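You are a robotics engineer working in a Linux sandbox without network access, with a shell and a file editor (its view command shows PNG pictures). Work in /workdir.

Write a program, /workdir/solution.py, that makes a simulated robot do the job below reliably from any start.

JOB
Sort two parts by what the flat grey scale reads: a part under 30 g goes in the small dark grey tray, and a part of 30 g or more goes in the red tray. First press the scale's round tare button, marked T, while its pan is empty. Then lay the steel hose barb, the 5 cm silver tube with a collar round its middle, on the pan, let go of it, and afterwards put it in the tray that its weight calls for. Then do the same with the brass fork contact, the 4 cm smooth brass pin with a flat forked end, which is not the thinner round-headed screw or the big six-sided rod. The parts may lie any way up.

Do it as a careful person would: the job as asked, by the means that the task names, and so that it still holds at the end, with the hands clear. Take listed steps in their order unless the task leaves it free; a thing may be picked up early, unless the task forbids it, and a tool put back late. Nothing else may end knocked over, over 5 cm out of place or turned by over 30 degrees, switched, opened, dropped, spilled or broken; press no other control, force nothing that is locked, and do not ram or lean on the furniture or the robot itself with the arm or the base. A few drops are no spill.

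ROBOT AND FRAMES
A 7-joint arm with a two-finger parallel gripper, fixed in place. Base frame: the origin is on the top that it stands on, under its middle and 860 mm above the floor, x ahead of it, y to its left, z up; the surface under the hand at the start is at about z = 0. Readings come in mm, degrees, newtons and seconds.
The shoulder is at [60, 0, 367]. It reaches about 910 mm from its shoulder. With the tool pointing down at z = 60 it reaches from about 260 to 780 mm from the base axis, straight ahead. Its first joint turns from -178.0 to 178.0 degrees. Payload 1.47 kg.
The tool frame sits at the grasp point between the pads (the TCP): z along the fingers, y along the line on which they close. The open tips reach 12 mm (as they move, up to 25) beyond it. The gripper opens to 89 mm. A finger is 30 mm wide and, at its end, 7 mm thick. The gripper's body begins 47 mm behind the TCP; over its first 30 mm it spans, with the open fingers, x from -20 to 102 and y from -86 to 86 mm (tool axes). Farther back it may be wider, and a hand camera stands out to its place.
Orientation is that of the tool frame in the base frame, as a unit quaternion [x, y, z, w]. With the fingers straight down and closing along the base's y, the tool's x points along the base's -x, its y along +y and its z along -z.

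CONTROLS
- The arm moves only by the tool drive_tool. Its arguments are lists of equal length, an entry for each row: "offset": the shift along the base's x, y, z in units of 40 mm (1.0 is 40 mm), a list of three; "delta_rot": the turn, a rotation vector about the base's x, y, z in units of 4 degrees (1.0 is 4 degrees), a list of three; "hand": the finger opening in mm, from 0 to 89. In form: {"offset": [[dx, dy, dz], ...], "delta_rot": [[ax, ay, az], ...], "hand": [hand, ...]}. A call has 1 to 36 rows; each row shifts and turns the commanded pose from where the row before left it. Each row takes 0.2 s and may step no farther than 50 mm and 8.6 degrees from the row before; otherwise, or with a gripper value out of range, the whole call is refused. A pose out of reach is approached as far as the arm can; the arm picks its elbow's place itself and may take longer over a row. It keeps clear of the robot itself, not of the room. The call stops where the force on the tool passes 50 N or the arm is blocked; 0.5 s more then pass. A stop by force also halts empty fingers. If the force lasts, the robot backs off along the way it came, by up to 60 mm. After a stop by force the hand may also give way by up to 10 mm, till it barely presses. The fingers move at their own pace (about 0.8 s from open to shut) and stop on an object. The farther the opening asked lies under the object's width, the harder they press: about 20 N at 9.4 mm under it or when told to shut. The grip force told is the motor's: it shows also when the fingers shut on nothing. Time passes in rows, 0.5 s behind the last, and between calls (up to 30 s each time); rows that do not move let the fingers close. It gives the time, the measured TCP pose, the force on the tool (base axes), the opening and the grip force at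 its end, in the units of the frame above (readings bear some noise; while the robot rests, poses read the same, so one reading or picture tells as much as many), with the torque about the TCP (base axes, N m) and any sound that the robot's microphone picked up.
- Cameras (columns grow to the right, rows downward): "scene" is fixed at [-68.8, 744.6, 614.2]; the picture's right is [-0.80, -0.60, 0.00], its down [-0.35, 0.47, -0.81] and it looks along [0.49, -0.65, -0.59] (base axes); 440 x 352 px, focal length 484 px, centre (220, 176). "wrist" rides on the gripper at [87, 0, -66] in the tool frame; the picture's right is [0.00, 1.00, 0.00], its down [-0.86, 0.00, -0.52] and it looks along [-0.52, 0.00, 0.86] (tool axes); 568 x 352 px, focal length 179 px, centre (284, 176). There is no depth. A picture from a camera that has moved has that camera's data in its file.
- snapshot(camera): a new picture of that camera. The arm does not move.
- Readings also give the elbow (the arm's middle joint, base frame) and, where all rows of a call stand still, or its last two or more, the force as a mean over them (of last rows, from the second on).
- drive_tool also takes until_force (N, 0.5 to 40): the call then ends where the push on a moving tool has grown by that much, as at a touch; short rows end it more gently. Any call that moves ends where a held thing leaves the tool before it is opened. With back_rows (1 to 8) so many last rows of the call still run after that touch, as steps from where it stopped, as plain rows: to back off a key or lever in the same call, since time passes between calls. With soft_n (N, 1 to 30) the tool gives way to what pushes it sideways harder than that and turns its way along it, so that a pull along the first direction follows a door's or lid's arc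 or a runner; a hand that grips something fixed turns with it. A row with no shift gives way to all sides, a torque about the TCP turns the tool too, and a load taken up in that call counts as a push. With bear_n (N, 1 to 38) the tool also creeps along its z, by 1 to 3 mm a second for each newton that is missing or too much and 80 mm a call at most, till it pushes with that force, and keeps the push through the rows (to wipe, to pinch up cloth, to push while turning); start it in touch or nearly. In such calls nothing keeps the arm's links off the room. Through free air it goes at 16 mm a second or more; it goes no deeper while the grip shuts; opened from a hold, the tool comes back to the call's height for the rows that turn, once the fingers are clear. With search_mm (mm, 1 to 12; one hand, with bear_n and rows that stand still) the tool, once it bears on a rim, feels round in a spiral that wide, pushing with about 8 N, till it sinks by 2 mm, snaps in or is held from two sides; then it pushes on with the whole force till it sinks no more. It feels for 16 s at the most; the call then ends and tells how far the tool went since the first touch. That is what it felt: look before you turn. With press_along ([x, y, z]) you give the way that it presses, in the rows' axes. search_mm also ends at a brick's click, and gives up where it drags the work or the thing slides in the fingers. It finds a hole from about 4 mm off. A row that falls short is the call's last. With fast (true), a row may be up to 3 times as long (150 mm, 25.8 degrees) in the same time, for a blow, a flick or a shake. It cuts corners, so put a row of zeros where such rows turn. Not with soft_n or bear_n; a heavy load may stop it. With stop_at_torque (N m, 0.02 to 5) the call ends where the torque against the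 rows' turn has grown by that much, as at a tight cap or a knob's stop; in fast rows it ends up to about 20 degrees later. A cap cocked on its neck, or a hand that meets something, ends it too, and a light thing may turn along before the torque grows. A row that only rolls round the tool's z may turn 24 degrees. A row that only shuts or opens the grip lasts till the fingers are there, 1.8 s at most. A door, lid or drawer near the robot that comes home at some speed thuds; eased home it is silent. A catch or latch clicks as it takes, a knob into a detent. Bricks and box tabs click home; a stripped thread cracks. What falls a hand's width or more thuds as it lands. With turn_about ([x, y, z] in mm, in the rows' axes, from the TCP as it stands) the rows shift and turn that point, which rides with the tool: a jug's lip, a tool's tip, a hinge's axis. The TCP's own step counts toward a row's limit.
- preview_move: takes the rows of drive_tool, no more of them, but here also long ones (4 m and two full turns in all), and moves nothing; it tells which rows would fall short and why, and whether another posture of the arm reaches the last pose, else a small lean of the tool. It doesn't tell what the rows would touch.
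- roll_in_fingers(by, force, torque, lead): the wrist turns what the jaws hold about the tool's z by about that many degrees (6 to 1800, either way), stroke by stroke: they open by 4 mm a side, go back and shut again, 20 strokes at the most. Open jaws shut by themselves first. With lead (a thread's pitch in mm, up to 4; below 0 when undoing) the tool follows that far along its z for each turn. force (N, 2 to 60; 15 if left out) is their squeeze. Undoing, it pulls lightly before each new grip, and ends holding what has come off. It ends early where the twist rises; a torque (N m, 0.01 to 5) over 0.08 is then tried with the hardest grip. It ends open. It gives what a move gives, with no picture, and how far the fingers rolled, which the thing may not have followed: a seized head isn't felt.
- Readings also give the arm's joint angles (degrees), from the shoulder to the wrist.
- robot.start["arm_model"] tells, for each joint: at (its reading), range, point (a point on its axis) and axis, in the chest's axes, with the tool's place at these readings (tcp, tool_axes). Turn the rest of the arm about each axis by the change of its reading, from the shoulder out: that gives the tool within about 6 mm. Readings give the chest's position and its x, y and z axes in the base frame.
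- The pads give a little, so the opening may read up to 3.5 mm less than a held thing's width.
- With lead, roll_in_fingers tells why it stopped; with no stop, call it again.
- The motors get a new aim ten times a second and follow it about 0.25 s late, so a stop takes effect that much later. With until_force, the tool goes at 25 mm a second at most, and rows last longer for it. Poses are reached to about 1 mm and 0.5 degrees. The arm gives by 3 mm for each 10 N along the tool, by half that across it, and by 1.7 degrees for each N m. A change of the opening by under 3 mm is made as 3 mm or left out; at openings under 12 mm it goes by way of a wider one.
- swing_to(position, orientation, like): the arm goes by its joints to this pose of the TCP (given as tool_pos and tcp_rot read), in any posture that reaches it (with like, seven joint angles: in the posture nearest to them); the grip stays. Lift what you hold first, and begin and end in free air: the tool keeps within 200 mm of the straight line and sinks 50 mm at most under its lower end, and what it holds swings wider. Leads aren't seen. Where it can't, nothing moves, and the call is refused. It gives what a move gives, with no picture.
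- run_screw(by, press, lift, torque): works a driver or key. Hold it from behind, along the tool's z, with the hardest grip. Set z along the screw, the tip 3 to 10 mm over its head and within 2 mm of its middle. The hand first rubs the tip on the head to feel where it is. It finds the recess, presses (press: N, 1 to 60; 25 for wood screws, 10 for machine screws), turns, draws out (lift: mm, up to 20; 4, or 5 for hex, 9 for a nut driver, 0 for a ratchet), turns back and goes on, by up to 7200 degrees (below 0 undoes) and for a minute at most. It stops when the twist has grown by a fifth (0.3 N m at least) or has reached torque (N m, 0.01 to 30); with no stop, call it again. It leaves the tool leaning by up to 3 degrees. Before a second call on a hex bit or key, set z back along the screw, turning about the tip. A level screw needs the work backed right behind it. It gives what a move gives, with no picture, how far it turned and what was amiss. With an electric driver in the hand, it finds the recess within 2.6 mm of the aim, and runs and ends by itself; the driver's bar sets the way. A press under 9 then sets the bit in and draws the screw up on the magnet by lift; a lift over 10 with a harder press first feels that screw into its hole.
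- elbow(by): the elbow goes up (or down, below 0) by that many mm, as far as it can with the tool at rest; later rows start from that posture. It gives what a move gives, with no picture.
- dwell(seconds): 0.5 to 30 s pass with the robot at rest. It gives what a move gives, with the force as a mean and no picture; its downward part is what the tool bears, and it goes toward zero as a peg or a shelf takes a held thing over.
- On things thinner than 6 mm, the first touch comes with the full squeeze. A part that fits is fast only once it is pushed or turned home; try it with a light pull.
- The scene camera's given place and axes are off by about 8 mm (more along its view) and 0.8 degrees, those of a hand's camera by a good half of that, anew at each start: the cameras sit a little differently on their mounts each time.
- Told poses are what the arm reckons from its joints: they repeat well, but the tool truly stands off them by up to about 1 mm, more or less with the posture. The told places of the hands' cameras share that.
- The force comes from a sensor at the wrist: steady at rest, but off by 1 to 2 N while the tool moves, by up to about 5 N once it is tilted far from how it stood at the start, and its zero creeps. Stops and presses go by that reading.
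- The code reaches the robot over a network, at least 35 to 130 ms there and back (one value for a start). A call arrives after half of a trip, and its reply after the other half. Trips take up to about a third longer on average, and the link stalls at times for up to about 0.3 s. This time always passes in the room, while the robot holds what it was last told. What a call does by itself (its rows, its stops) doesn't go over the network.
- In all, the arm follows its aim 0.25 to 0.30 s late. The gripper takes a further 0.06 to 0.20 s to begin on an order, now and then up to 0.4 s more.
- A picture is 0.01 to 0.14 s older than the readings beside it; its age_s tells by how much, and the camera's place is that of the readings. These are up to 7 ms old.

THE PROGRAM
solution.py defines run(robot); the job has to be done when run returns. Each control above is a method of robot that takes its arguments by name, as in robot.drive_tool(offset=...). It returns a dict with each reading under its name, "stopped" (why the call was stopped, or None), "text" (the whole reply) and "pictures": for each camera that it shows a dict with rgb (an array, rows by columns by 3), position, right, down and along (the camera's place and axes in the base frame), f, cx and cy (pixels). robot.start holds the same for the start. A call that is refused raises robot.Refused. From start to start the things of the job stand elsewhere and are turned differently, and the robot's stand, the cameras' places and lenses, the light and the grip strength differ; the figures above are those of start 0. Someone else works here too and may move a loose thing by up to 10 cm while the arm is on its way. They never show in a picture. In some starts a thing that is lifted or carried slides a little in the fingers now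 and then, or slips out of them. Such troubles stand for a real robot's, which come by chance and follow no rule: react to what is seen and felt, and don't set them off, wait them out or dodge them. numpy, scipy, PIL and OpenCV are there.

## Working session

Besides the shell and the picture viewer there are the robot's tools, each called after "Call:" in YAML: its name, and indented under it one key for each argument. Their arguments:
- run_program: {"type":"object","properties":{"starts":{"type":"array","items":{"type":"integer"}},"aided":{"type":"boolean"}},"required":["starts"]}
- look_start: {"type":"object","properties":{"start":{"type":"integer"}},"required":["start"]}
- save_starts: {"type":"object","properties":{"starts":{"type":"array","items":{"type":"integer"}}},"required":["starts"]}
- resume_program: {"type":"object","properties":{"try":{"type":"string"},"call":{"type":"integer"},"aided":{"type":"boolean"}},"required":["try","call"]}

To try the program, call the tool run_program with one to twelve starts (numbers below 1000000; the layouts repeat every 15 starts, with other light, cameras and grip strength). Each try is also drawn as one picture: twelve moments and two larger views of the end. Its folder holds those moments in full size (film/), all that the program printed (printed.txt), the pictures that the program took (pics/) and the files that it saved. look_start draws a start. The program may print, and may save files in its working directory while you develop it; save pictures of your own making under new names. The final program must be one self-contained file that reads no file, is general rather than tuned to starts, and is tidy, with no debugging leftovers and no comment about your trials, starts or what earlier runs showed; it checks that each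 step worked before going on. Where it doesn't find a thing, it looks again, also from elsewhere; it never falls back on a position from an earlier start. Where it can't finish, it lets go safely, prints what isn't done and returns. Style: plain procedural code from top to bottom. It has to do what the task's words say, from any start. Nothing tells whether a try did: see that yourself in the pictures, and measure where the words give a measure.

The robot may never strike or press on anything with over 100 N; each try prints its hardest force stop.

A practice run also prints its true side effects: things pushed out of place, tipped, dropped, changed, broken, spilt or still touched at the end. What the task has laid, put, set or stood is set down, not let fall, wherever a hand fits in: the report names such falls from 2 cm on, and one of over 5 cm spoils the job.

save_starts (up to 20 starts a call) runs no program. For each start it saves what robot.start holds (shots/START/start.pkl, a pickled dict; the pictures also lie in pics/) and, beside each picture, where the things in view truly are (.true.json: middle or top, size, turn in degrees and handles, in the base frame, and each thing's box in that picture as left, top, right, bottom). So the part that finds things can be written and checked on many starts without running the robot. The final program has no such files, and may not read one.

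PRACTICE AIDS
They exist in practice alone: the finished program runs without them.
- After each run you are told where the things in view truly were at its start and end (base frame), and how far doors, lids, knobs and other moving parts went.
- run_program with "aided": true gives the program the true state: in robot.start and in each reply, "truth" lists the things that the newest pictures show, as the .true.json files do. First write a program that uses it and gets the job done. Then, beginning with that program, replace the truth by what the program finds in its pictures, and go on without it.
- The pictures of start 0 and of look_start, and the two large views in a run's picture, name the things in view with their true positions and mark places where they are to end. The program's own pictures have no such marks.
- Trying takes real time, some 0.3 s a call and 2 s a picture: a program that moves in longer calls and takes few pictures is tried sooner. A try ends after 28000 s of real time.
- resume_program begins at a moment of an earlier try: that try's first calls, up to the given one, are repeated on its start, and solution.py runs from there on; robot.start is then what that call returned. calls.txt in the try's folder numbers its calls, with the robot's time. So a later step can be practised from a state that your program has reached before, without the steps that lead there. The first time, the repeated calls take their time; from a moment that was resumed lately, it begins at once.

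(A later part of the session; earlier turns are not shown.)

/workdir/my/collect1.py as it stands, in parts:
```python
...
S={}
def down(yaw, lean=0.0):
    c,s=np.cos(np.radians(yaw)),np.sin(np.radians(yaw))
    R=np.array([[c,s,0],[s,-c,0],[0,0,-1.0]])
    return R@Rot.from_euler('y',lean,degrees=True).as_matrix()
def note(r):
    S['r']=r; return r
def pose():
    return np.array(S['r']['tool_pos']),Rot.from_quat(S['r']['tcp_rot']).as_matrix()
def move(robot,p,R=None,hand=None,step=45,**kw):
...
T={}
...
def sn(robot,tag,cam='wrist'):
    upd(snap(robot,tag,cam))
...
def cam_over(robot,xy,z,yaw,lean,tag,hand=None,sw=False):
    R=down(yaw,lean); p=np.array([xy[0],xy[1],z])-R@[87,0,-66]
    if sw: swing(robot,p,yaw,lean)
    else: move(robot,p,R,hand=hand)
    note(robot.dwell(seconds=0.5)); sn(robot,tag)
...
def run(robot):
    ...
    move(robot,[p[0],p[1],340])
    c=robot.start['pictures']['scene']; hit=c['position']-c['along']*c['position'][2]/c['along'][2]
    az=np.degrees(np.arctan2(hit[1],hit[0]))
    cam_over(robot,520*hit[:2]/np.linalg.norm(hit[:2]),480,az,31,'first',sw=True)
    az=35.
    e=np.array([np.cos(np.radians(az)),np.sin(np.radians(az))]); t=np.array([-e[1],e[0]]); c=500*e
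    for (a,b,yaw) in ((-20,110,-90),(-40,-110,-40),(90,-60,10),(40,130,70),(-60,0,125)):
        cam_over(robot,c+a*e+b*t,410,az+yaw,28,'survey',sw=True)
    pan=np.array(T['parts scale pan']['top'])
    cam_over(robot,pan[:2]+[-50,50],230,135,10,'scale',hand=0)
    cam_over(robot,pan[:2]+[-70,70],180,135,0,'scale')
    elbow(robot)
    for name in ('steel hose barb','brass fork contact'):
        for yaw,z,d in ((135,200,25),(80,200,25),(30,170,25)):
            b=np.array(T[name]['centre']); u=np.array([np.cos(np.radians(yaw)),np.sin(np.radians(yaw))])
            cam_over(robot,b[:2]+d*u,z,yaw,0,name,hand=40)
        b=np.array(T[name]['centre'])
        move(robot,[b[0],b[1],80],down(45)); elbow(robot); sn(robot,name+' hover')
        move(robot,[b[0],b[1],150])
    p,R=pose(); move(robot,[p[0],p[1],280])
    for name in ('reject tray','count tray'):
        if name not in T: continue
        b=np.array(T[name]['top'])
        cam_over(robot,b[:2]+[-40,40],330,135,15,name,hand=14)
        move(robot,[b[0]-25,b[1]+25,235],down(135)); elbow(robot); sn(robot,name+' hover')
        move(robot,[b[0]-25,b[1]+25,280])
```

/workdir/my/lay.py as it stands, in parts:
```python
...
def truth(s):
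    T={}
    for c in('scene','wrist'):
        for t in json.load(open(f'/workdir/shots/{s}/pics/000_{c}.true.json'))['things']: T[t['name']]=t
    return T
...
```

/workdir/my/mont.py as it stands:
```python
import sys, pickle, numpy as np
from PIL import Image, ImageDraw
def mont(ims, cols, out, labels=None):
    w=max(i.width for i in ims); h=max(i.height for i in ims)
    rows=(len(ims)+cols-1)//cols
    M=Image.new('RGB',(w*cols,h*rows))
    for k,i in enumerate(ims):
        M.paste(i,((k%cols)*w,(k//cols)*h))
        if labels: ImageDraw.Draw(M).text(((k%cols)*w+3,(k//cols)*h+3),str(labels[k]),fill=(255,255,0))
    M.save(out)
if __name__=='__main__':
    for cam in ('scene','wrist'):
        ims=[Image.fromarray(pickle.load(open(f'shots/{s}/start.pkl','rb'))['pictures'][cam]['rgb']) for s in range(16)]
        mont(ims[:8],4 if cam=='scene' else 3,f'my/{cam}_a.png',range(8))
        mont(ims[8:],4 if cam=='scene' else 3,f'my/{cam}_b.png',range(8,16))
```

```bash
cd /workdir; cat > my/vis.py <<'E'
import cv2
import numpy as np
from scipy import ndimage, optimize
from scipy.spatial.transform import Rotation

state = {"mount": np.zeros(6)}

def heading(degrees):
    return np.array([np.cos(np.radians(degrees)), np.sin(np.radians(degrees))])

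def tip_reach(opening):
    return 24.0 - 12.0 * (opening / 89.0) ** 2

def make_view(picture, tool=None):
    return {"rgb": np.asarray(picture["rgb"], np.float32), "place": np.asarray(picture["position"], float),
            "axes": np.column_stack([picture["right"], picture["down"], picture["along"]]),
            "f": picture["f"], "centre": np.array([picture["cx"], picture["cy"]]) - 0.5, "tool": tool}

def camera_pose(view, mount=None):
    if view["tool"] is None:
        return view["place"], view["axes"]
    mount = state["mount"] if mount is None else mount
    turn = Rotation.from_rotvec(mount[3:], degrees=True).as_matrix()
    return view["place"] + view["axes"] @ mount[:3], view["axes"] @ turn

def project(view, points):
    place, axes = camera_pose(view)
    local = (points - place) @ axes
    return view["f"] * local[..., :2] / np.maximum(local[..., 2:], 1e-3) + view["centre"]

def on_plane(view, pixels, z, mount=None):
    place, axes = camera_pose(view, mount)
    flat = (pixels - view["centre"]) / view["f"]
    rays = np.concatenate([flat, np.ones_like(flat[..., :1])], -1) @ axes.T
    return place[:2] + rays[..., :2] * (z - place[2]) / rays[..., 2:]

def unhidden(view):
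    mask = np.ones(view["rgb"].shape[:2], np.uint8)
    if view["tool"] is None:
        return mask
    position, axes, opening = view["tool"]
    half, tip = opening / 2, tip_reach(opening)
    outlines = [[(-70, -46), (70, -46), (-70, -60), (70, -60)]]
    for side in (-1, 1):
        outlines.append([(side * y, z) for y, z in ((half - 1, tip + 1), (half + 8, tip + 1), (half + 14, -12), (half - 1, -40))])
        outlines.append([(side * y, z) for y, z in ((half, tip - 34), (half + 18, tip - 34), (half * 0.6 + 62, -46), (5, -46))])
    for outline, deep in zip(outlines, (38, 16, 19, 16, 19)):
        corners = np.array([(x, y, z) for y, z in outline for x in (-deep, deep)]) @ axes.T + position
        pixels = np.clip(project(view, corners), -2000, 2000).astype(np.int32)
        cv2.fillConvexPoly(mask, cv2.convexHull(pixels), 0)
    return cv2.erode(mask, np.ones((7, 7), np.uint8))

def make_grid(centre, half_x, half_y, cell, yaw=0.0):
    a, b = np.meshgrid(np.arange(-half_x, half_x + cell / 2, cell), np.arange(-half_y, half_y + cell / 2, cell))
    return np.asarray(centre[:2]) + a[..., None] * heading(yaw) + b[..., None] * heading(yaw + 90)

def top_view(view, grid, z):
    points = np.concatenate([grid, np.full(grid.shape[:-1] + (1,), float(z))], -1)
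    pixels = np.clip(project(view, points), -9, 9999).astype(np.float32)
    seen = cv2.remap(unhidden(view), pixels, None, cv2.INTER_NEAREST) > 0
    return cv2.remap(view["rgb"], pixels, None, cv2.INTER_LINEAR, borderMode=cv2.BORDER_REPLICATE), seen

def tones(rgb):
    r, g, b = np.moveaxis(np.log(rgb + 6.0), -1, 0)
    return np.stack([(r + g + b) / 3, r - b, 2 * g - r - b], -1)

def wood_mask(rgb):
    _, warm, yellow = np.moveaxis(tones(rgb), -1, 0)
    return (warm > 0.3) & (np.abs(yellow + 0.03) < 0.2)

def calibrate(views, centre):
    grid = make_grid(centre, 420, 420, 2.0)
    maps = []
    for view in views:
        rgb, seen = top_view(view, grid, 0)
        light = tones(rgb)[..., 0]
        grain = np.clip(cv2.GaussianBlur(light, (0, 0), 0.8) - cv2.GaussianBlur(light, (0, 0), 4), -0.04, 0.04)
        good = seen & wood_mask(cv2.blur(rgb, (3, 3)))
        maps.append((grain * good, cv2.blur(good.astype(np.float32), (33, 33)) > 0.97))
    pairs = []
    for i, j in zip(*np.triu_indices(len(views), 1)):
        first, second = [], []
        for row, col in np.argwhere((maps[i][1] & maps[j][1])[32:-32:12, 32:-32:12]) * 12 + 32:
            match = cv2.matchTemplate(maps[j][0][row - 28:row + 29, col - 28:col + 29],
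                                      maps[i][0][row - 16:row + 17, col - 16:col + 17], cv2.TM_CCOEFF_NORMED)
            r, c = np.unravel_index(match.argmax(), match.shape)
            if match[r, c] > 0.45 and 0 < r < 24 and 0 < c < 24:
                shift = [k - 12 + (a - b) / (2 * (a + b - 2 * m) - 1e-9) for k, (a, m, b) in ((c, match[r, c - 1:c + 2]), (r, match[r - 1:r + 2, c]))]
                first.append([*grid[row, col], 0])
                second.append([*(grid[row, col] + 2.0 * np.array(shift)), 0])
        if first:
            pairs.append((views[i], project(views[i], np.array(first)), views[j], project(views[j], np.array(second))))
    def gaps(mount):
        return np.concatenate([on_plane(a, p, 0, mount) - on_plane(b, q, 0, mount) for a, p, b, q in pairs])
    mount = state["mount"]
    for soft in (4.0, 1.0):
        mount = optimize.least_squares(lambda m: np.r_[gaps(m).ravel(), m / [5, 5, 5, 0.5, 0.5, 0.5]], mount, loss="cauchy", f_scale=soft).x
    state["mount"] = mount
    g=np.linalg.norm(gaps(mount), axis=1)
    return int((g < 2).sum()), len(g), np.median(g)
E
cat > my/data.py <<'E'
import pickle,glob,sys,numpy as np
sys.path.insert(0,'/workdir/my')
from scipy.spatial.transform import Rotation
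from PIL import Image
from mont import mont
np.set_printoptions(precision=2,suppress=True,linewidth=170)
RUNS=sorted(glob.glob('/workdir/runs/00[5-9]_start*'))
def load(run,V):
    L=pickle.load(open(run+'/log.pkl','rb')); T={}
    for l in L:
        tool=None if l['pic']['f']>300 else (np.array(l['pos']),Rotation.from_quat(l['rot']).as_matrix(),l['width'])
        l['view']=V.make_view(l['pic'],tool)
        for t in l.get('truth') or []: T[t['name']]=t
        l['T']=dict(T)
    return L
def im(a,s=1):
    i=Image.fromarray(np.clip(a,0,255).astype('u1')); return i.resize((int(i.width*s),int(i.height*s)),Image.BICUBIC) if s!=1 else i
E
cat > my/t1.py <<'E'
from data import *
import vis as V,time,warnings
warnings.simplefilter('ignore')
ims=[];ms=[]
for run in RUNS:
    L=load(run,V); V.state['mount']=np.zeros(6)
    vs=[l['view'] for l in L if l['tag'] in('first','survey')]
    for k in range(2):
        t=time.time(); r=V.calibrate(vs,(420,280)); 
    print(run[-12:],r,V.state['mount'],round(time.time()-t,1))
    pickle.dump(V.state['mount'],open(run+'/mount.pkl','wb'))
    g=V.make_grid((450,280),430,430,2.0)
    st=[]
    for v in vs:
        rgb,seen=V.top_view(v,g,0); rgb[~seen]=np.nan; st.append(rgb)
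    ims.append(im(np.nan_to_num(np.nanmedian(st,0))[::-1]))
    v=L[(4,13,-1)[len(ms)%3]]['view']; ms.append(im(v['rgb']*(0.5+0.5*V.unhidden(v)[...,None])+60*(1-V.unhidden(v)[...,None])*[0,1,0],0.76))
mont(ims,4,'/workdir/my/v.png'); mont(ms,4,'/workdir/my/v1.png')
E
cd my; python3 t1.py
```

```text
s/005_start1 (1415, 1582, np.float64(0.5589974396508077)) [ 1.69  1.79  5.74 -0.1   0.02 -0.27] 1.0
/006_start11 (1482, 1630, np.float64(0.5049196901146624)) [-1.57 -2.84 -5.7   0.49  0.62  0.1 ] 0.9
/006_start13 (1326, 1485, np.float64(0.5563367552400887)) [ 1.05  0.28 -0.12 -0.17  0.37 -0.06] 0.9
/006_start15 (1437, 1540, np.float64(0.34685518121781256)) [ 1.46  0.88 -1.16  0.18 -0.14  0.03] 1.0
s/006_start3 (1272, 1368, np.float64(0.5035036583397271)) [ 4.24  2.52  2.17  0.33 -0.25  0.04] 1.3
s/006_start4 (1439, 1513, np.float64(0.2873264163074519)) [ 1.3  -1.41 -0.31  0.21 -0.25  0.15] 1.1
s/006_start7 (1728, 1815, np.float64(0.2945025196672115)) [ 2.38  1.01 -2.57 -0.42  0.17  0.25] 1.0
```

View /workdir/my/v.png

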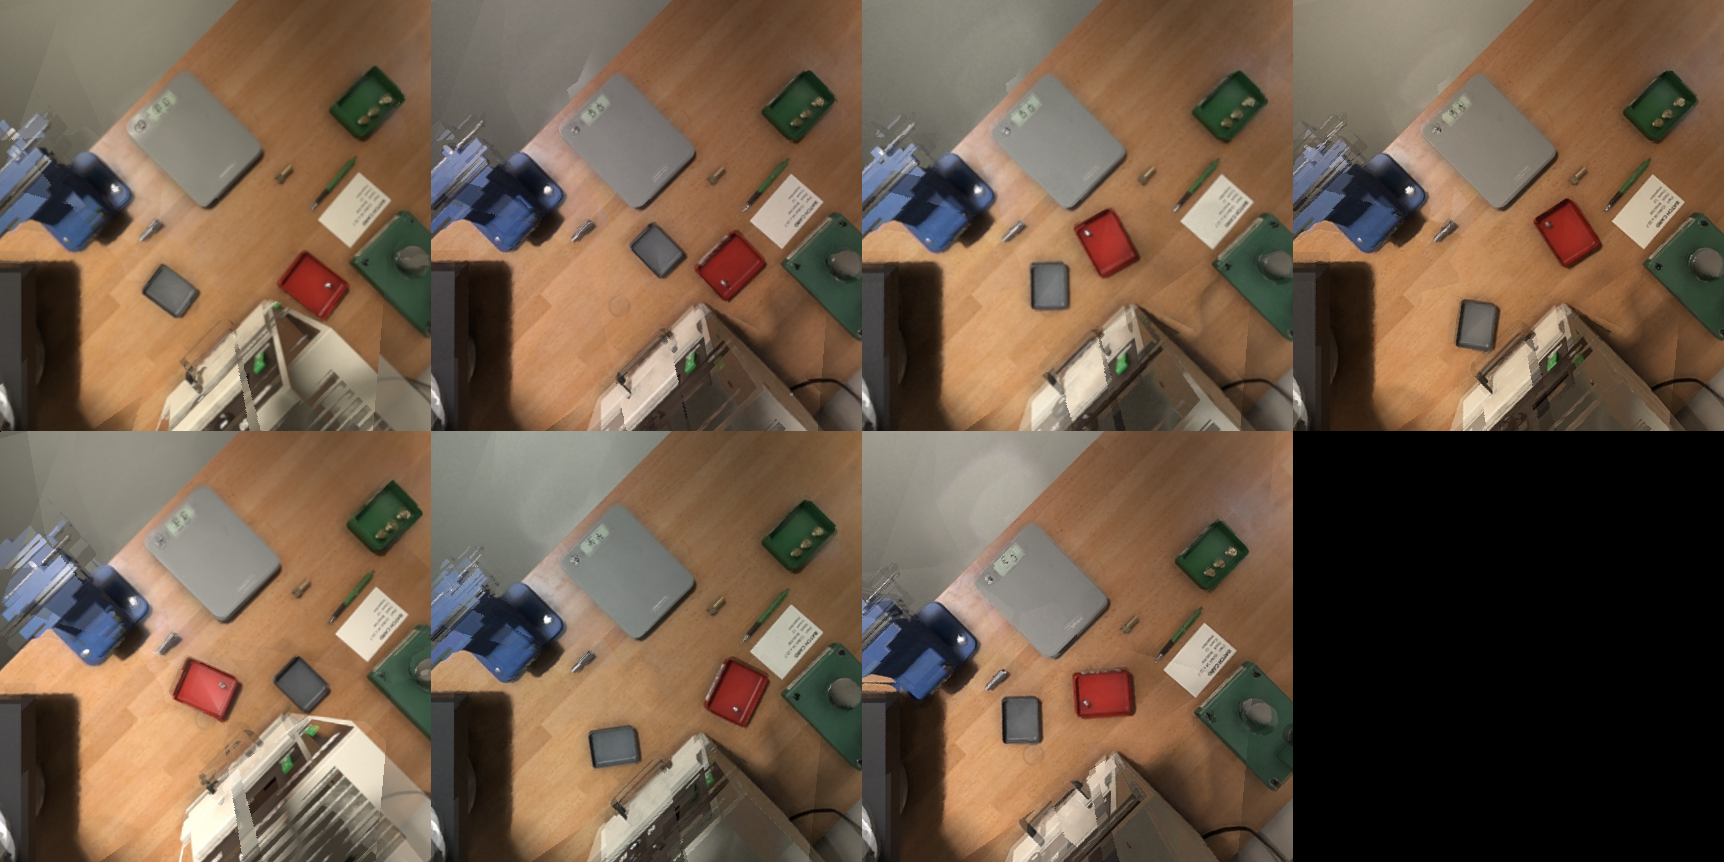

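View /workdir/my/v1.png

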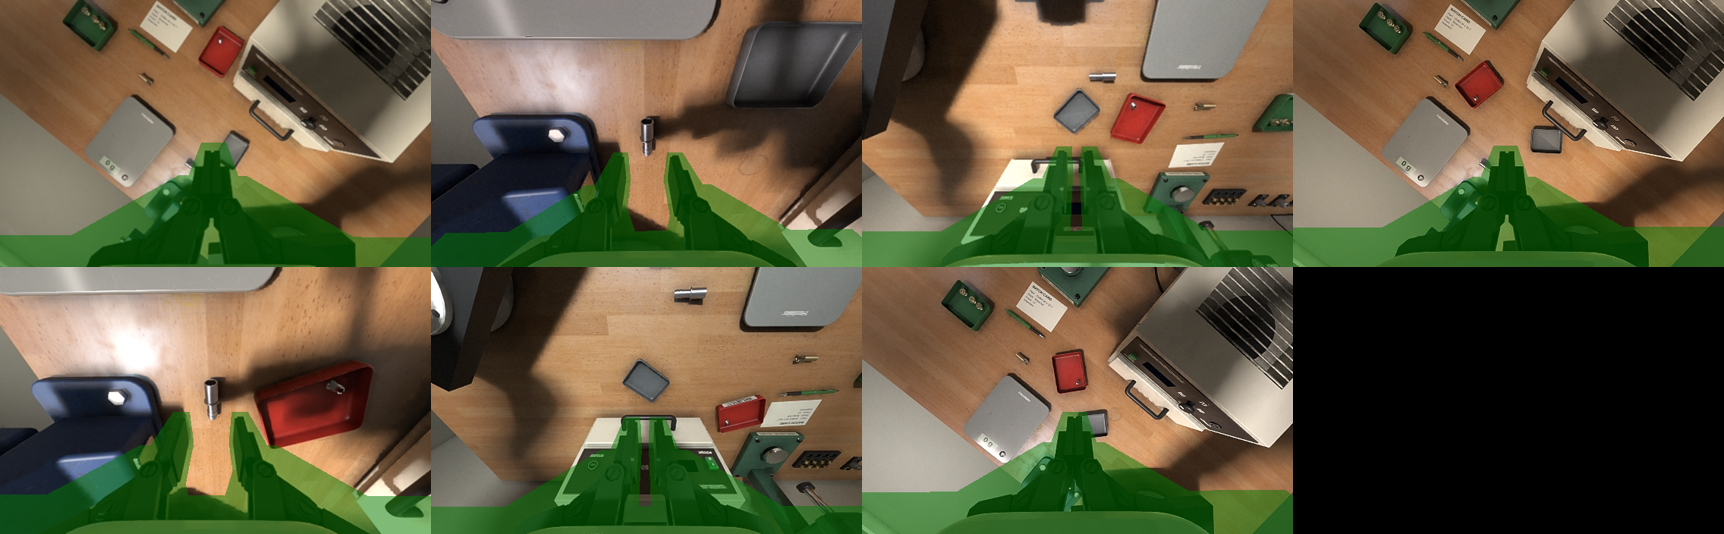

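Call:
save_starts:
  starts: [20,21,22,23,24,25,26,27,28,29,30,31,32,33,34,35,36,37,38,39]

```text
shots/20: start.pkl, pics/000_scene.true.json, pics/000_wrist.true.json
shots/21: start.pkl, pics/000_scene.true.json, pics/000_wrist.true.json
shots/22: start.pkl, pics/000_scene.true.json, pics/000_wrist.true.json
shots/23: start.pkl, pics/000_scene.true.json, pics/000_wrist.true.json
shots/24: start.pkl, pics/000_scene.true.json, pics/000_wrist.true.json
shots/25: start.pkl, pics/000_scene.true.json, pics/000_wrist.true.json
shots/26: start.pkl, pics/000_scene.true.json, pics/000_wrist.true.json
shots/27: start.pkl, pics/000_scene.true.json, pics/000_wrist.true.json
shots/28: start.pkl, pics/000_scene.true.json, pics/000_wrist.true.json
shots/29: start.pkl, pics/000_scene.true.json, pics/000_wrist.true.json
shots/30: start.pkl, pics/000_scene.true.json, pics/000_wrist.true.json
shots/31: start.pkl, pics/000_scene.true.json, pics/000_wrist.true.json
shots/32: start.pkl, pics/000_scene.true.json, pics/000_wrist.true.json
shots/33: start.pkl, pics/000_scene.true.json, pics/000_wrist.true.json
shots/34: start.pkl, pics/000_scene.true.json, pics/000_wrist.true.json
shots/35: start.pkl, pics/000_scene.true.json, pics/000_wrist.true.json
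shots/36: start.pkl, pics/000_scene.true.json, pics/000_wrist.true.json
shots/37: start.pkl, pics/000_scene.true.json, pics/000_wrist.true.json
shots/38: start.pkl, pics/000_scene.true.json, pics/000_wrist.true.json
shots/39: start.pkl, pics/000_scene.true.json, pics/000_wrist.true.json
```

```bash
cd /workdir/my; cat > t2.py <<'E'
from data import *
import vis as V, lay
rows=[]
for s in range(40):
    d=pickle.load(open(f'../shots/{s}/start.pkl','rb')); T=lay.truth(s); o=[]
    for cam in('wrist','scene'):
        v=V.make_view(d['pictures'][cam],None if cam=='scene' else (np.array(d['tool_pos']),Rotation.from_quat(d['tcp_rot']).as_matrix(),89))
        def med(c,h,z):
            rgb,seen=V.top_view(v,V.make_grid(c,h,h,3),z)
            return np.median(V.tones(rgb)[seen],0) if seen.mean()>0.5 else np.full(3,np.nan)
        o.append(np.r_[med(T['parts scale pan']['top'],40,18),med(np.array(T['brass fork contact']['centre'][:2])+[-10,70],25,0),med(T['count tray']['top'],18,4),med(T['reject tray']['top'],22,4)])
    rows.append(o)
rows=np.array(rows)
print('scale / wood / grey / red : light warm yellow')
for k in(0,1):
    for q in(0,10,50,90,100): print(k,q,np.nanpercentile(rows[:,k],q,axis=0))
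ims=[]
for run in RUNS[1:7]:
    L=load(run,V); V.state['mount']=pickle.load(open(run+'/mount.pkl','rb'))
    for name,r in(('steel hose barb',8),('brass fork contact',6)):
        for l in [l for l in L if l['tag'].startswith(name)][::(3 if name[0]=='s' else 1)]:
            rgb,seen=V.top_view(l['view'],V.make_grid(l['T'][name]['centre'],42,24,0.6,45),r)
            t=V.tones(rgb); 
            ims.append(im(np.concatenate([rgb,np.repeat((t[...,1:2])*200,3,2),np.repeat(128+(t[...,2:3])*300,3,2)],0)))
mont(ims,12,'v.png')
E
python3 t2.py
```

```text
scale / wood / grey / red : light warm yellow
0 0 [ 4.24  0.   -0.01  4.4   0.63 -0.    4.03 -0.07 -0.04  3.2   0.19 -1.03]
0 10 [ 4.64  0.03  0.01  4.58  0.66  0.01  4.38 -0.03 -0.02  3.72  1.08 -0.99]
0 50 [ 4.88  0.09  0.04  4.65  0.72  0.05  4.67  0.02  0.02  4.23  1.35 -0.94]
0 90 [ 4.96  0.18  0.07  4.75  0.8   0.09  4.91  0.11  0.05  4.45  1.44 -0.71]
0 100 [5.05 0.22 0.09 4.87 0.86 0.1  5.29 0.17 0.07 5.33 1.52 0.08]
1 0 [ 4.47 -0.12 -0.02  4.49 -0.04 -0.09  3.3  -0.18 -0.03  2.94  0.64 -1.06]
1 10 [ 4.8  -0.01 -0.    4.59  0.11 -0.05  4.34 -0.07 -0.02  3.4   0.87 -1.01]
1 50 [ 4.93  0.05  0.03  4.76  0.62  0.01  4.66  0.03  0.01  4.12  1.3  -0.92]
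1 90 [ 5.5   0.13  0.07  5.09  0.74  0.07  4.8   0.09  0.05  4.63  1.45 -0.63]
1 100 [ 5.56  0.18  0.12  5.23  0.82  0.12  5.    0.25  0.1   4.83  1.53 -0.42]
```

View /workdir/my/v.png

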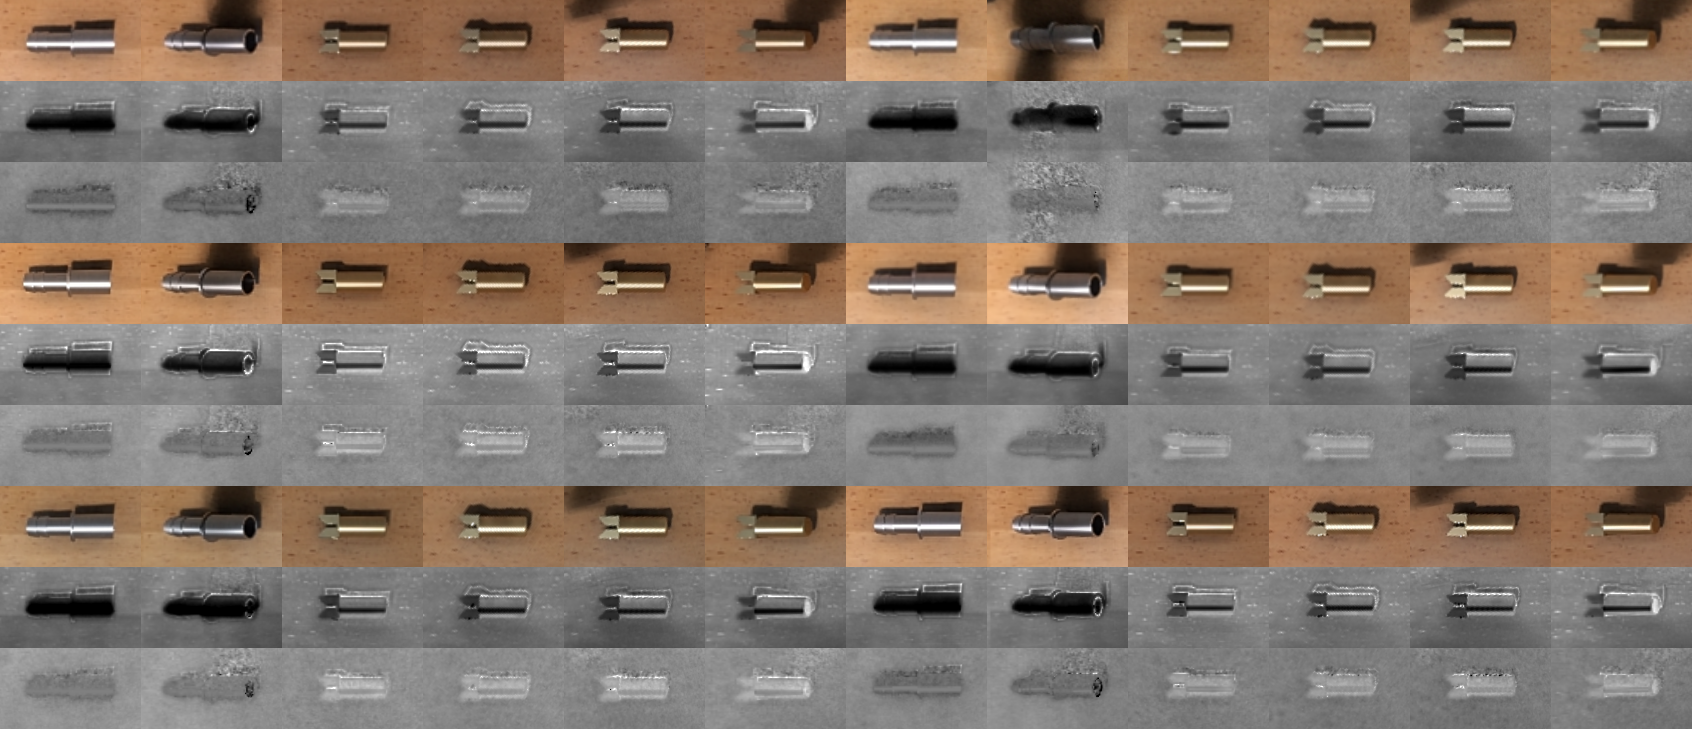

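```bash
cd /workdir
python3 - <<'E'
s=open('my/collect1.py').read()
s=s[:s.index("    pan=np.array(T['parts scale pan']['top'])")]
s+='''    pan=np.array(T['parts scale pan']['top'])
    def grip(w):
        S['hand']=w; note(robot.drive_tool(offset=[[0,0,0]],delta_rot=[[0,0,0]],hand=[w]))
    def touch(p,z1,f=2,R=None):
        r=move(robot,[p[0],p[1],z1],R,step=1,until_force=f); return r
    R=down(135); q=pan[:2]+[-25,25]
    cam_over(robot,pan[:2]+[-70,70],200,135,0,'empty')
    if DIGITS:
        move(robot,[q[0],q[1],50],R); r=touch(q,36,1.5,R); z=r['tool_pos'][2]
        for k in range(16):
            note(robot.drive_tool(offset=[[0,0,-0.17/40]],delta_rot=[[0,0,0]],hand=[0])); print(S['r']['tool_pos'][2],S['r']['contact_force'][2],end=';'); sn(robot,'digit')
        move(robot,[q[0],q[1],90],R)
        q=pan[:2]+[100,130]
        for w in (0,14,28,40,60,89):
            move(robot,[q[0],q[1],70],R,hand=w); move(robot,[q[0],q[1],32-w/9],R); r=touch(q,5,2,R); print('open',w,r['width'],r['tool_pos'][2],r['contact_force'][2])
            move(robot,[q[0],q[1],70],R)
    for name,tray,ty in (('steel hose barb','count tray',0),('brass fork contact','reject tray',0)):
        b=np.array(T[name]['centre'])
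        move(robot,[b[0],b[1],110],down(45),hand=40); sn(robot,'hover')
        b=np.array(T[name]['centre'])
        move(robot,[b[0],b[1],25.5],down(45),step=15); grip(0); print(name,S['r']['width'],S['r']['gripper_force'])
        move(robot,[b[0],b[1],65],down(45)); sn(robot,'held')
        move(robot,[pan[0],pan[1],65],R); sn(robot,'over pan')
        move(robot,[pan[0],pan[1],49],R); r=touch(pan,40,2,R); print('set',r['tool_pos'],r['width'],r['contact_force'])
        grip(32); move(robot,[pan[0],pan[1],90],R); sn(robot,name+' pan'); print(T[name]['centre'])
        for yaw,z in((135,200),(80,200),(30,180)):
            cam_over(robot,pan[:2]+25*np.array([np.cos(np.radians(yaw)),np.sin(np.radians(yaw))]),z,yaw,0,name+' pan',hand=40)
        cam_over(robot,pan[:2]+[-70,70],200,135,0,name+' pan'); print(T[name]['centre'])
        b=np.array(T[name]['centre'])
        move(robot,[b[0],b[1],80],R); move(robot,[b[0],b[1],43.5],R,step=15); grip(0)
        move(robot,[b[0],b[1],70],R)
        t=np.array(T[tray]['top']); yaw=(T[tray]['yaw']-70)%90+70
        move(robot,[t[0],t[1],70],down(yaw)); sn(robot,'over '+tray)
        t=np.array(T[tray]['top'])
        move(robot,[t[0],t[1],35],down(yaw),step=15); r=touch(t,25,2,down(yaw)); print('set',r['tool_pos'],r['width'],r['contact_force'])
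        grip(26); move(robot,[t[0],t[1],100],down(yaw)); sn(robot,name+' tray')
        move(robot,[t[0],t[1],150],down(yaw)); sn(robot,name+' tray'); print(T[name]['centre'])
DIGITS=True
'''
open('solution.py','w').write(s); open('my/collect2.py','w').write(s)
E
```

```text
(no output)
```

Call:
run_program:
  starts: [7]
  aided: true

```text
start 7: the program ran to its end; ended at 179 s after 157 calls; force stops 0; side effects: none; picture: runs/008_start7/film.png
truly, at the start (base frame, mm): parts scale tare button middle [275.0, 411.0, 19.0], slid to -0.0 (shut 0.0, open 2.0); steel hose barb middle [286.0, 215.0, 9.0], turned -135.0 degrees; parts scale pan top [387.0, 376.0, 18.0], turned -135.0 degrees; count tray top [334.0, 138.0, 4.0], turned 92.0 degrees; brass fork contact middle [551.0, 325.0, 6.0], turned -135.0 degrees; reject tray top [495.0, 191.0, 4.0], turned -176.0 degrees; vice screw bar middle [60.0, 364.0, 46.0], turned to 0.0 degrees (shut 0.0, open 200.0); vice jaw middle [113.0, 311.0, 70.0], slid to 0.0 (shut 0.0, open 80.0); parts scale middle [375.0, 389.0, 9.0], turned -135.0 degrees
truly, at the end (base frame, mm): parts scale tare button middle [275.0, 411.0, 19.0], slid to -0.0 (shut 0.0, open 2.0); steel hose barb middle [335.0, 140.0, 13.0], turned -88.0 degrees; parts scale pan top [387.0, 376.0, 18.0], turned -135.0 degrees; count tray top [335.0, 138.0, 4.0], turned 92.0 degrees; brass fork contact middle [496.0, 190.0, 10.0], turned -86.0 degrees; reject tray top [495.0, 191.0, 4.0], turned -176.0 degrees; power switch of the dryer middle [497.0, 62.0, 150.0], turned to 9.0 degrees (shut 9.0, open -9.0); red tray for rejects middle [495.0, 191.0, 11.0], turned -176.0 degrees; threaded nickel sleeve middle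 [466.0, 169.0, 12.0], turned -156.0 degrees; grey counting tray middle [335.0, 138.0, 9.0], turned 92.0 degrees; pen middle [648.0, 306.0, 5.0], turned -131.0 degrees; heat dial of the dryer middle [392.0, -34.0, 155.0], turned to -90.0 degrees (shut -90.0, open 90.0); drawer of the parts dryer middle [444.0, -41.0, 59.0], slid to 0.0 (shut 0.0, open 160.0); batch card middle [694.0, 253.0, 0.0], turned -131.0 degrees; parts scale middle [375.0, 389.0, 9.0], turned -135.0 degrees; parts dryer middle [505.0, -102.0, 103.0], turned -135.0 degrees
truly, parts that move: parts scale tare button slides from 0 (shut) to 2 (open) mm: -0 at the start, -0 to -0 on the way, -0 at the end; vice screw bar turns from 0 (shut) to 200 (open) degrees: 0 at the start, 0 to 0 on the way, 0 at the end; vice jaw slides from 0 (shut) to 80 (open) mm: 0 at the start, 0 to 0 on the way, 0 at the end; power switch of the dryer turns from 9 (shut) to -9 (open) degrees: 9 at the start, 9 to 9 on the way, 9 at the end; heat dial of the dryer turns from -90 (shut) to 90 (open) degrees: -90 at the start, -90 to -90 on the way, -90 at the end; drawer of the parts dryer slides from 0 (shut) to 160 (open) mm: 0 at the start, 0 to 0 on the way, 0 at the end; start key of the dryer slides from 0 (shut) to 2 (open) mm: -0 at the start, -0 to -0 on the way, -0 at the end; zero key of the tester slides from 0 (shut) to 2 (open) mm: -0 at the start, -0 to -0 on the way, -0 at the end
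stopped in row 12: the force on the tool changed by as much as was asked; the commanded pose now lies on the row's line, as far along as the tool got
41.9 0.8;41.9 0.7;41.9 0.7;41.9 2.9;41.9 3.1;41.9 3.0;41.9 3.1;41.9 3.1;41.9 5.4;41.9 5.5;41.9 5.4;41.9 5.4;41.9 5.5;41.8 7.7;41.8 7.7;41.8 7.8;stopped in row 10: the force on the tool changed by as much as was asked; the commanded pose now lies on the row's line, as far along as the tool got
open 0 0.0 24.1 1.0
stopped in row 10: the force on the tool changed by as much as was asked; the commanded pose now lies on the row's line, as far along as the tool got
open 14 14.0 24.7 1.0
stopped in row 6: the force on the tool changed by as much as was asked; the commanded pose now lies on the row's line, as far along as the tool got
open 28 28.1 24.7 0.9
stopped in row 8: the force on the tool changed by as much as was asked; the commanded pose now lies on the row's line, as far along as the tool got
open 40 40.0 23.8 0.9
stopped in row 7: the force on the tool changed by as much as was asked; the commanded pose now lies on the row's line, as far along as the tool got
open 60 59.9 20.8 0.9
stopped in row 12: the force on the tool changed by as much as was asked; the commanded pose now lies on the row's line, as far along as the tool got
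open 89 88.7 12.0 1.2
steel hose barb 18.0 27.6
stopped in row 8: the force on the tool changed by as much as was asked; the commanded pose now lies on the row's line, as far along as the tool got
set [386.9, 375.7, 43.0] 18.0 [-0.2, -0.5, 0.5]
[388.0, 375.0, 27.0]
[388.0, 375.0, 27.0]
stopped in row 9: the force on the tool changed by as much as was asked; the commanded pose now lies on the row's line, as far along as the tool got
set [334.5, 138.3, 29.4] 18.0 [-0.6, -0.6, 0.5]
[335.0, 140.0, 13.0]
brass fork contact 13.1 27.5
stopped in row 6: the force on the tool changed by as much as was asked; the commanded pose now lies on the row's line, as far along as the tool got
set [386.4, 376.8, 44.7] 13.1 [0.0, -0.2, 0.5]
[386.0, 378.0, 24.0]
[386.0, 378.0, 24.0]
stopped in row 8: the force on the tool changed by as much as was asked; the commanded pose now lies on the row's line, as far along as the tool got
set [495.4, 190.1, 30.0] 13.1 [-0.2, -0.4, 0.7]
[496.0, 190.0, 10.0]
```

```bash
cd /workdir/my; sed -i 's/return 24.0 - 12.0 \* (opening \/ 89.0) \*\* 2/return 24.9 - 0.0027 * (opening - 20.0) ** 2/' vis.py; cat > t3.py <<'E'
from data import *
import vis as V
run=sys.argv[1]
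L=load(run,V); V.state['mount']=np.zeros(6)
vs=[l['view'] for l in L if l['tag'] in('first','survey')]
V.calibrate(vs,(420,280));V.calibrate(vs,(420,280)); pickle.dump(V.state['mount'],open(run+'/mount.pkl','wb'))
ims=[];ps=[]
for l in L:
    if l['tag'] in('digit','empty') or l['tag'].endswith('t pan') or l['tag'].endswith('b pan'):
        c=np.array(l['T']['parts scale']['centre'][:2])+V.heading(-45)*-86+V.heading(-135)*10
        rgb,seen=V.top_view(l['view'],V.make_grid(c,65,22,0.5,-135),18); ims.append(im((rgb*seen[...,None])[::-1]))
    for name,r in(('steel hose barb',8),('brass fork contact',6)):
        if l['tag'].startswith(name):
            c=l['T'][name]['centre']
            rgb,seen=V.top_view(l['view'],V.make_grid(c,60,60,0.5,45),c[2]); ps.append(im(rgb*seen[...,None]))
mont(ims[:1]+ims[1:17:2]+ims[17:],7,'v1.png'); mont(ps,7,'v2.png')
a,b=Image.open('v1.png'),Image.open('v2.png'); M=Image.new('RGB',(max(a.width,b.width),a.height+b.height)); M.paste(a,(0,0)); M.paste(b,(0,a.height)); M.save('v.png')
E
python3 t3.py /workdir/runs/008_start7
```

```text
(no output)
```

View /workdir/my/v.png

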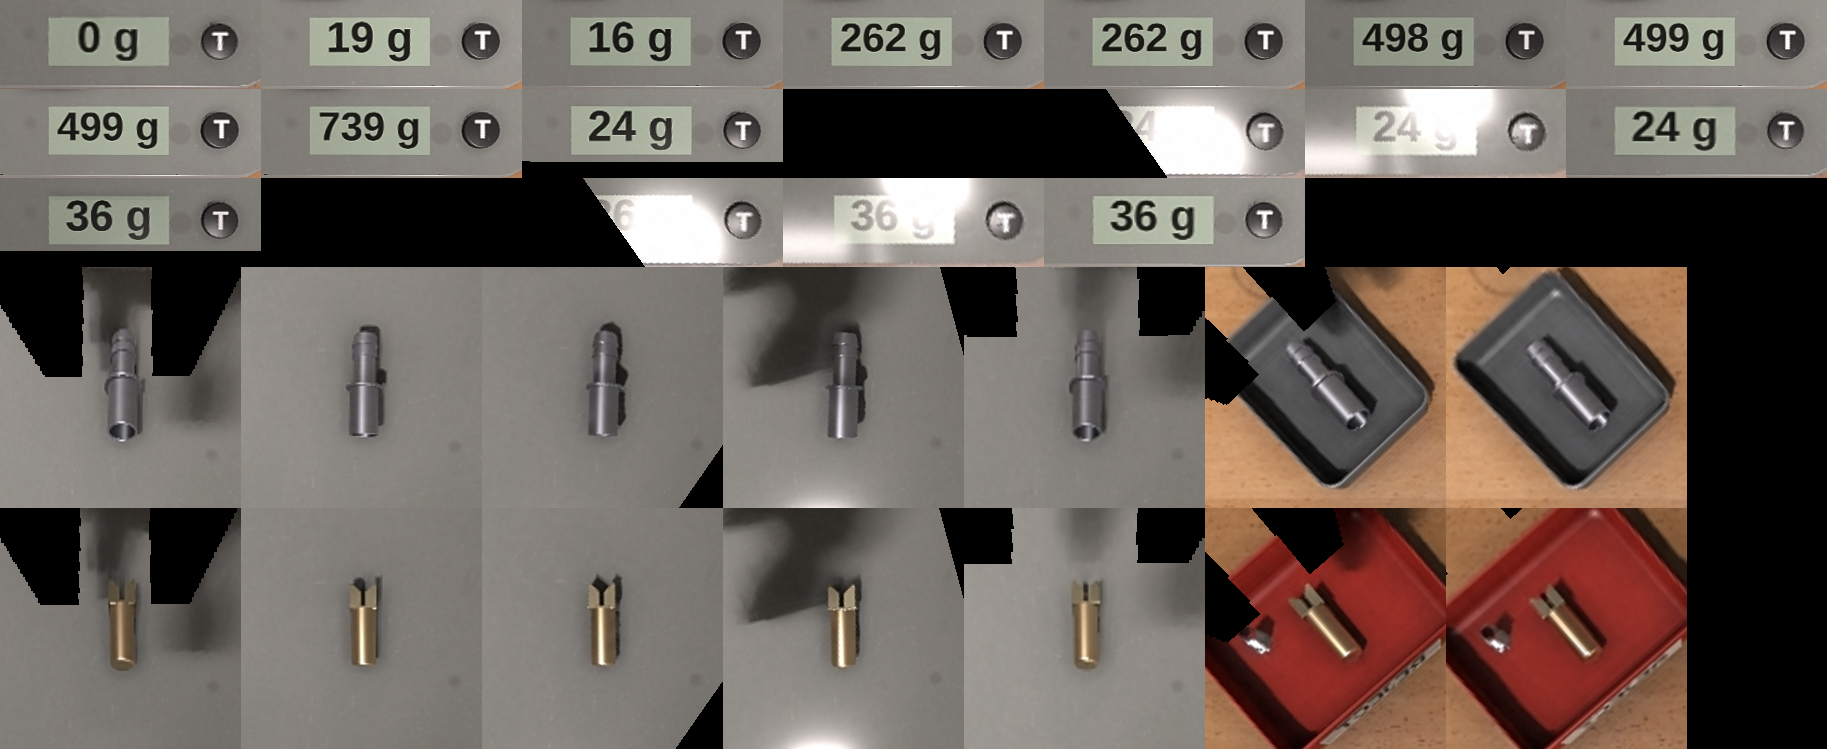

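```bash
cd /workdir/my
cat >> vis.py <<'E'

def height_map(views, grid):
    best = np.zeros(grid.shape[:2], np.float32)
    heights = np.zeros(grid.shape[:2], np.float32)
    for z in range(0, 260, 5):
        total, count = 0.0, 0.0
        for view in views:
            rgb, seen = top_view(view, grid, z)
            light = cv2.GaussianBlur(tones(rgb)[..., 0], (0, 0), 0.7)
            slope = np.stack(np.gradient(light), -1)
            total = total + seen[..., None] * slope / (np.linalg.norm(slope, axis=-1, keepdims=True) + 0.03)
            count = count + seen
        agree = cv2.blur((np.linalg.norm(total, axis=-1) / (count + 0.7)).astype(np.float32), (3, 3)) * (count >= 3)
        heights[agree > best] = z
        best = np.maximum(best, agree)
    return heights, best
E
cat > t4.py <<'E'
from data import *
import vis as V,time,cv2
ims=[]
for run in RUNS[:7:2]:
    L=load(run,V); V.state['mount']=pickle.load(open(run+'/mount.pkl','rb'))
    vs=[l['view'] for l in L if l['tag'] in('first','survey')]
    g=V.make_grid((450,280),430,430,3.0); t=time.time()
    h,b=V.height_map(vs,g); print(time.time()-t)
    c=cv2.applyColorMap(h.astype('u1'),cv2.COLORMAP_TURBO)[...,::-1]
    ims.append([im((c*(b>th)[...,None])[::-1],1.5) for th in(0.45,0.55)])
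mont([i[0] for i in ims]+[i[1] for i in ims],4,'v.png')
E
python3 t4.py
```

```text
3.1148154735565186
3.0241684913635254
2.283806800842285
2.3507726192474365
```

View /workdir/my/v.png

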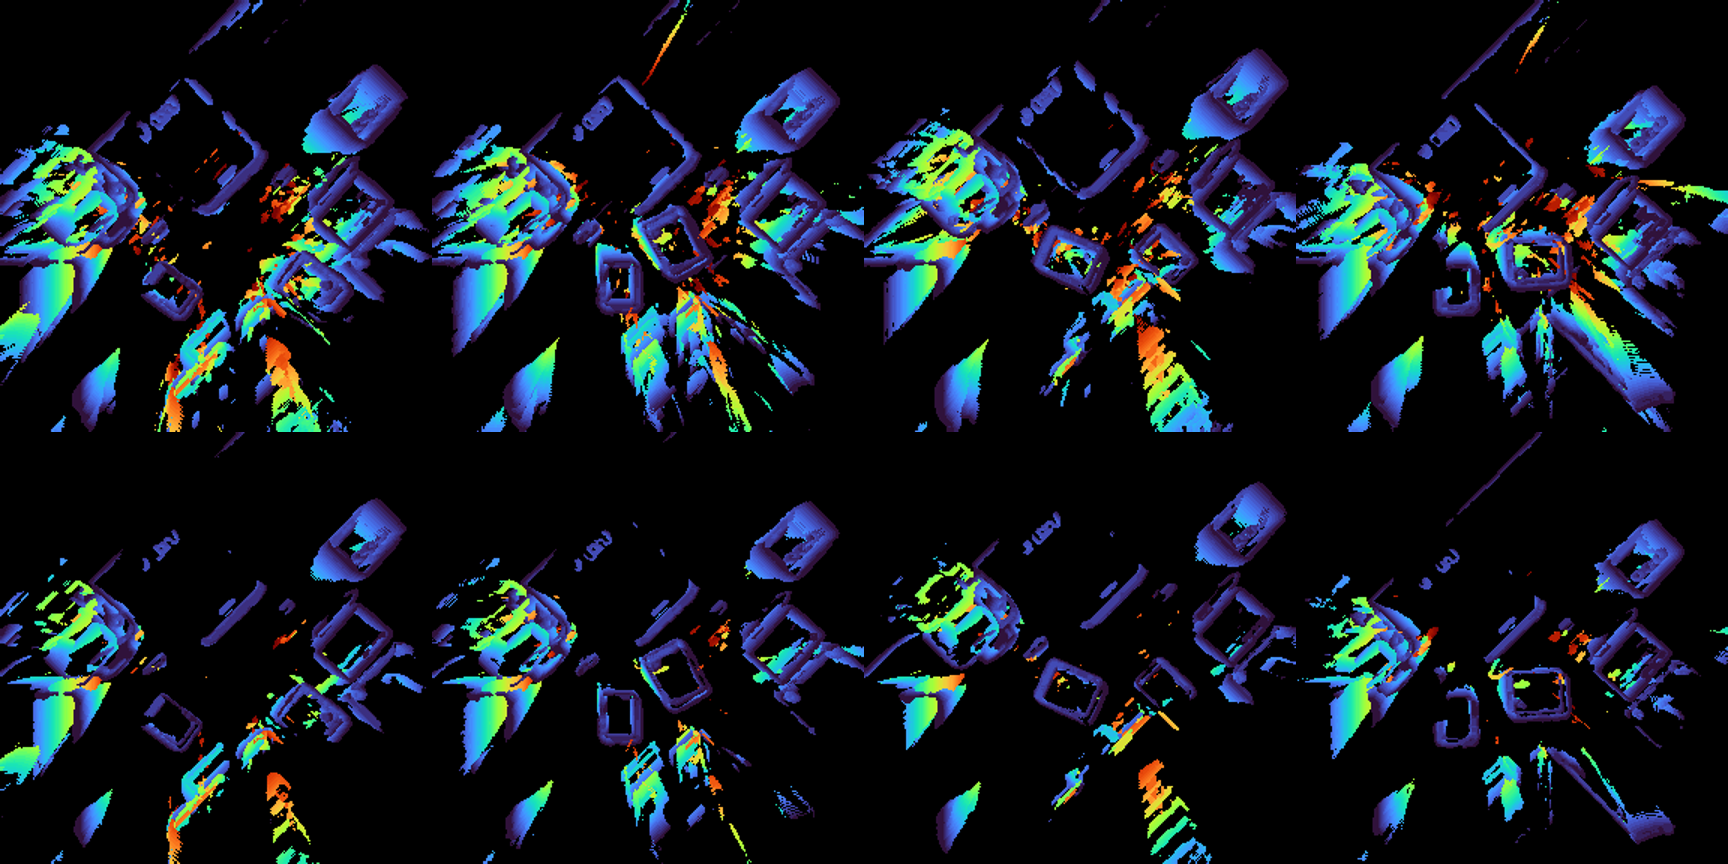

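```bash
cd /workdir/my; python3 - <<'E'
s=open('vis.py').read()
s=s[:s.index('def height_map')]
s+='''def raised_points(views, centre):
    points = []
    levels = np.arange(-20, 264, 4.0)
    lights = [np.where(unhidden(v) > 0, tones(v["rgb"])[..., 0], np.nan).astype(np.float32) for v in views]
    pixels = np.stack(np.meshgrid(np.arange(lights[0].shape[1]), np.arange(lights[0].shape[0])), -1)[::2, ::2].astype(np.float32)
    def mean(image):
        return cv2.blur(np.nan_to_num(image), (5, 5))
    lights = [cv2.GaussianBlur(l, (0, 0), 0.8) for l in lights]
    for view, light in zip(views, lights):
        own = light[::2, ::2]
        spread = mean(own * own) - mean(own) ** 2
        scores = []
        for z in levels:
            spots = np.dstack([on_plane(view, pixels, z), np.full(own.shape, z)])
            matches = []
            for other, other_light in zip(views, lights):
                if other is not view:
                    seen = cv2.remap(other_light, np.clip(project(other, spots), -9, 9999).astype(np.float32), None, cv2.INTER_LINEAR, borderValue=np.nan)
                    likeness = (mean(own * seen) - mean(own) * mean(seen)) / (np.sqrt(np.abs(spread * (mean(seen * seen) - mean(seen) ** 2))) + 2e-4)
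                    matches.append(likeness * (mean(np.isnan(own + seen).astype(np.float32)) < 0.01))
            scores.append(np.sort(matches, 0)[-3:].mean(0))
        scores = np.array(scores)
        z = levels[scores.argmax(0)]
        rival = np.where(np.abs(levels[:, None, None] - z) > 16, scores, -1).max(0)
        good = (scores.max(0) > 0.75) & (scores.max(0) - rival > 0.1)
        points.append(np.column_stack([on_plane(view, pixels[good], z[good][:, None]), z[good]]))
    return points
'''
open('vis.py','w').write(s)
E
cat > t4.py <<'E'
from data import *
import vis as V,time,cv2
ims=[]
for run in RUNS[:7:2]:
    L=load(run,V); V.state['mount']=pickle.load(open(run+'/mount.pkl','rb'))
    vs=[l['view'] for l in L if l['tag'] in('first','survey')]
    t=time.time()
    P=np.concatenate(V.raised_points(vs,None)); print(time.time()-t)
    H=np.full((215,215),-50.); i=((P[:,:2]-[20,-150])/4).astype(int); ok=((i>=0)&(i<215)).all(1)
    np.maximum.at(H,(i[ok,1],i[ok,0]),P[ok,2])
    c=cv2.applyColorMap(np.clip(H+10,0,255).astype('u1'),cv2.COLORMAP_TURBO)[...,::-1]
    ims.append(im((c*(H>-50)[...,None])[::-1].repeat(2,0).repeat(2,1)))
mont(ims,4,'v.png')
E
python3 t4.py
```

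```text
9.189249992370605
9.175040006637573
8.69397783279419
9.144351482391357
```

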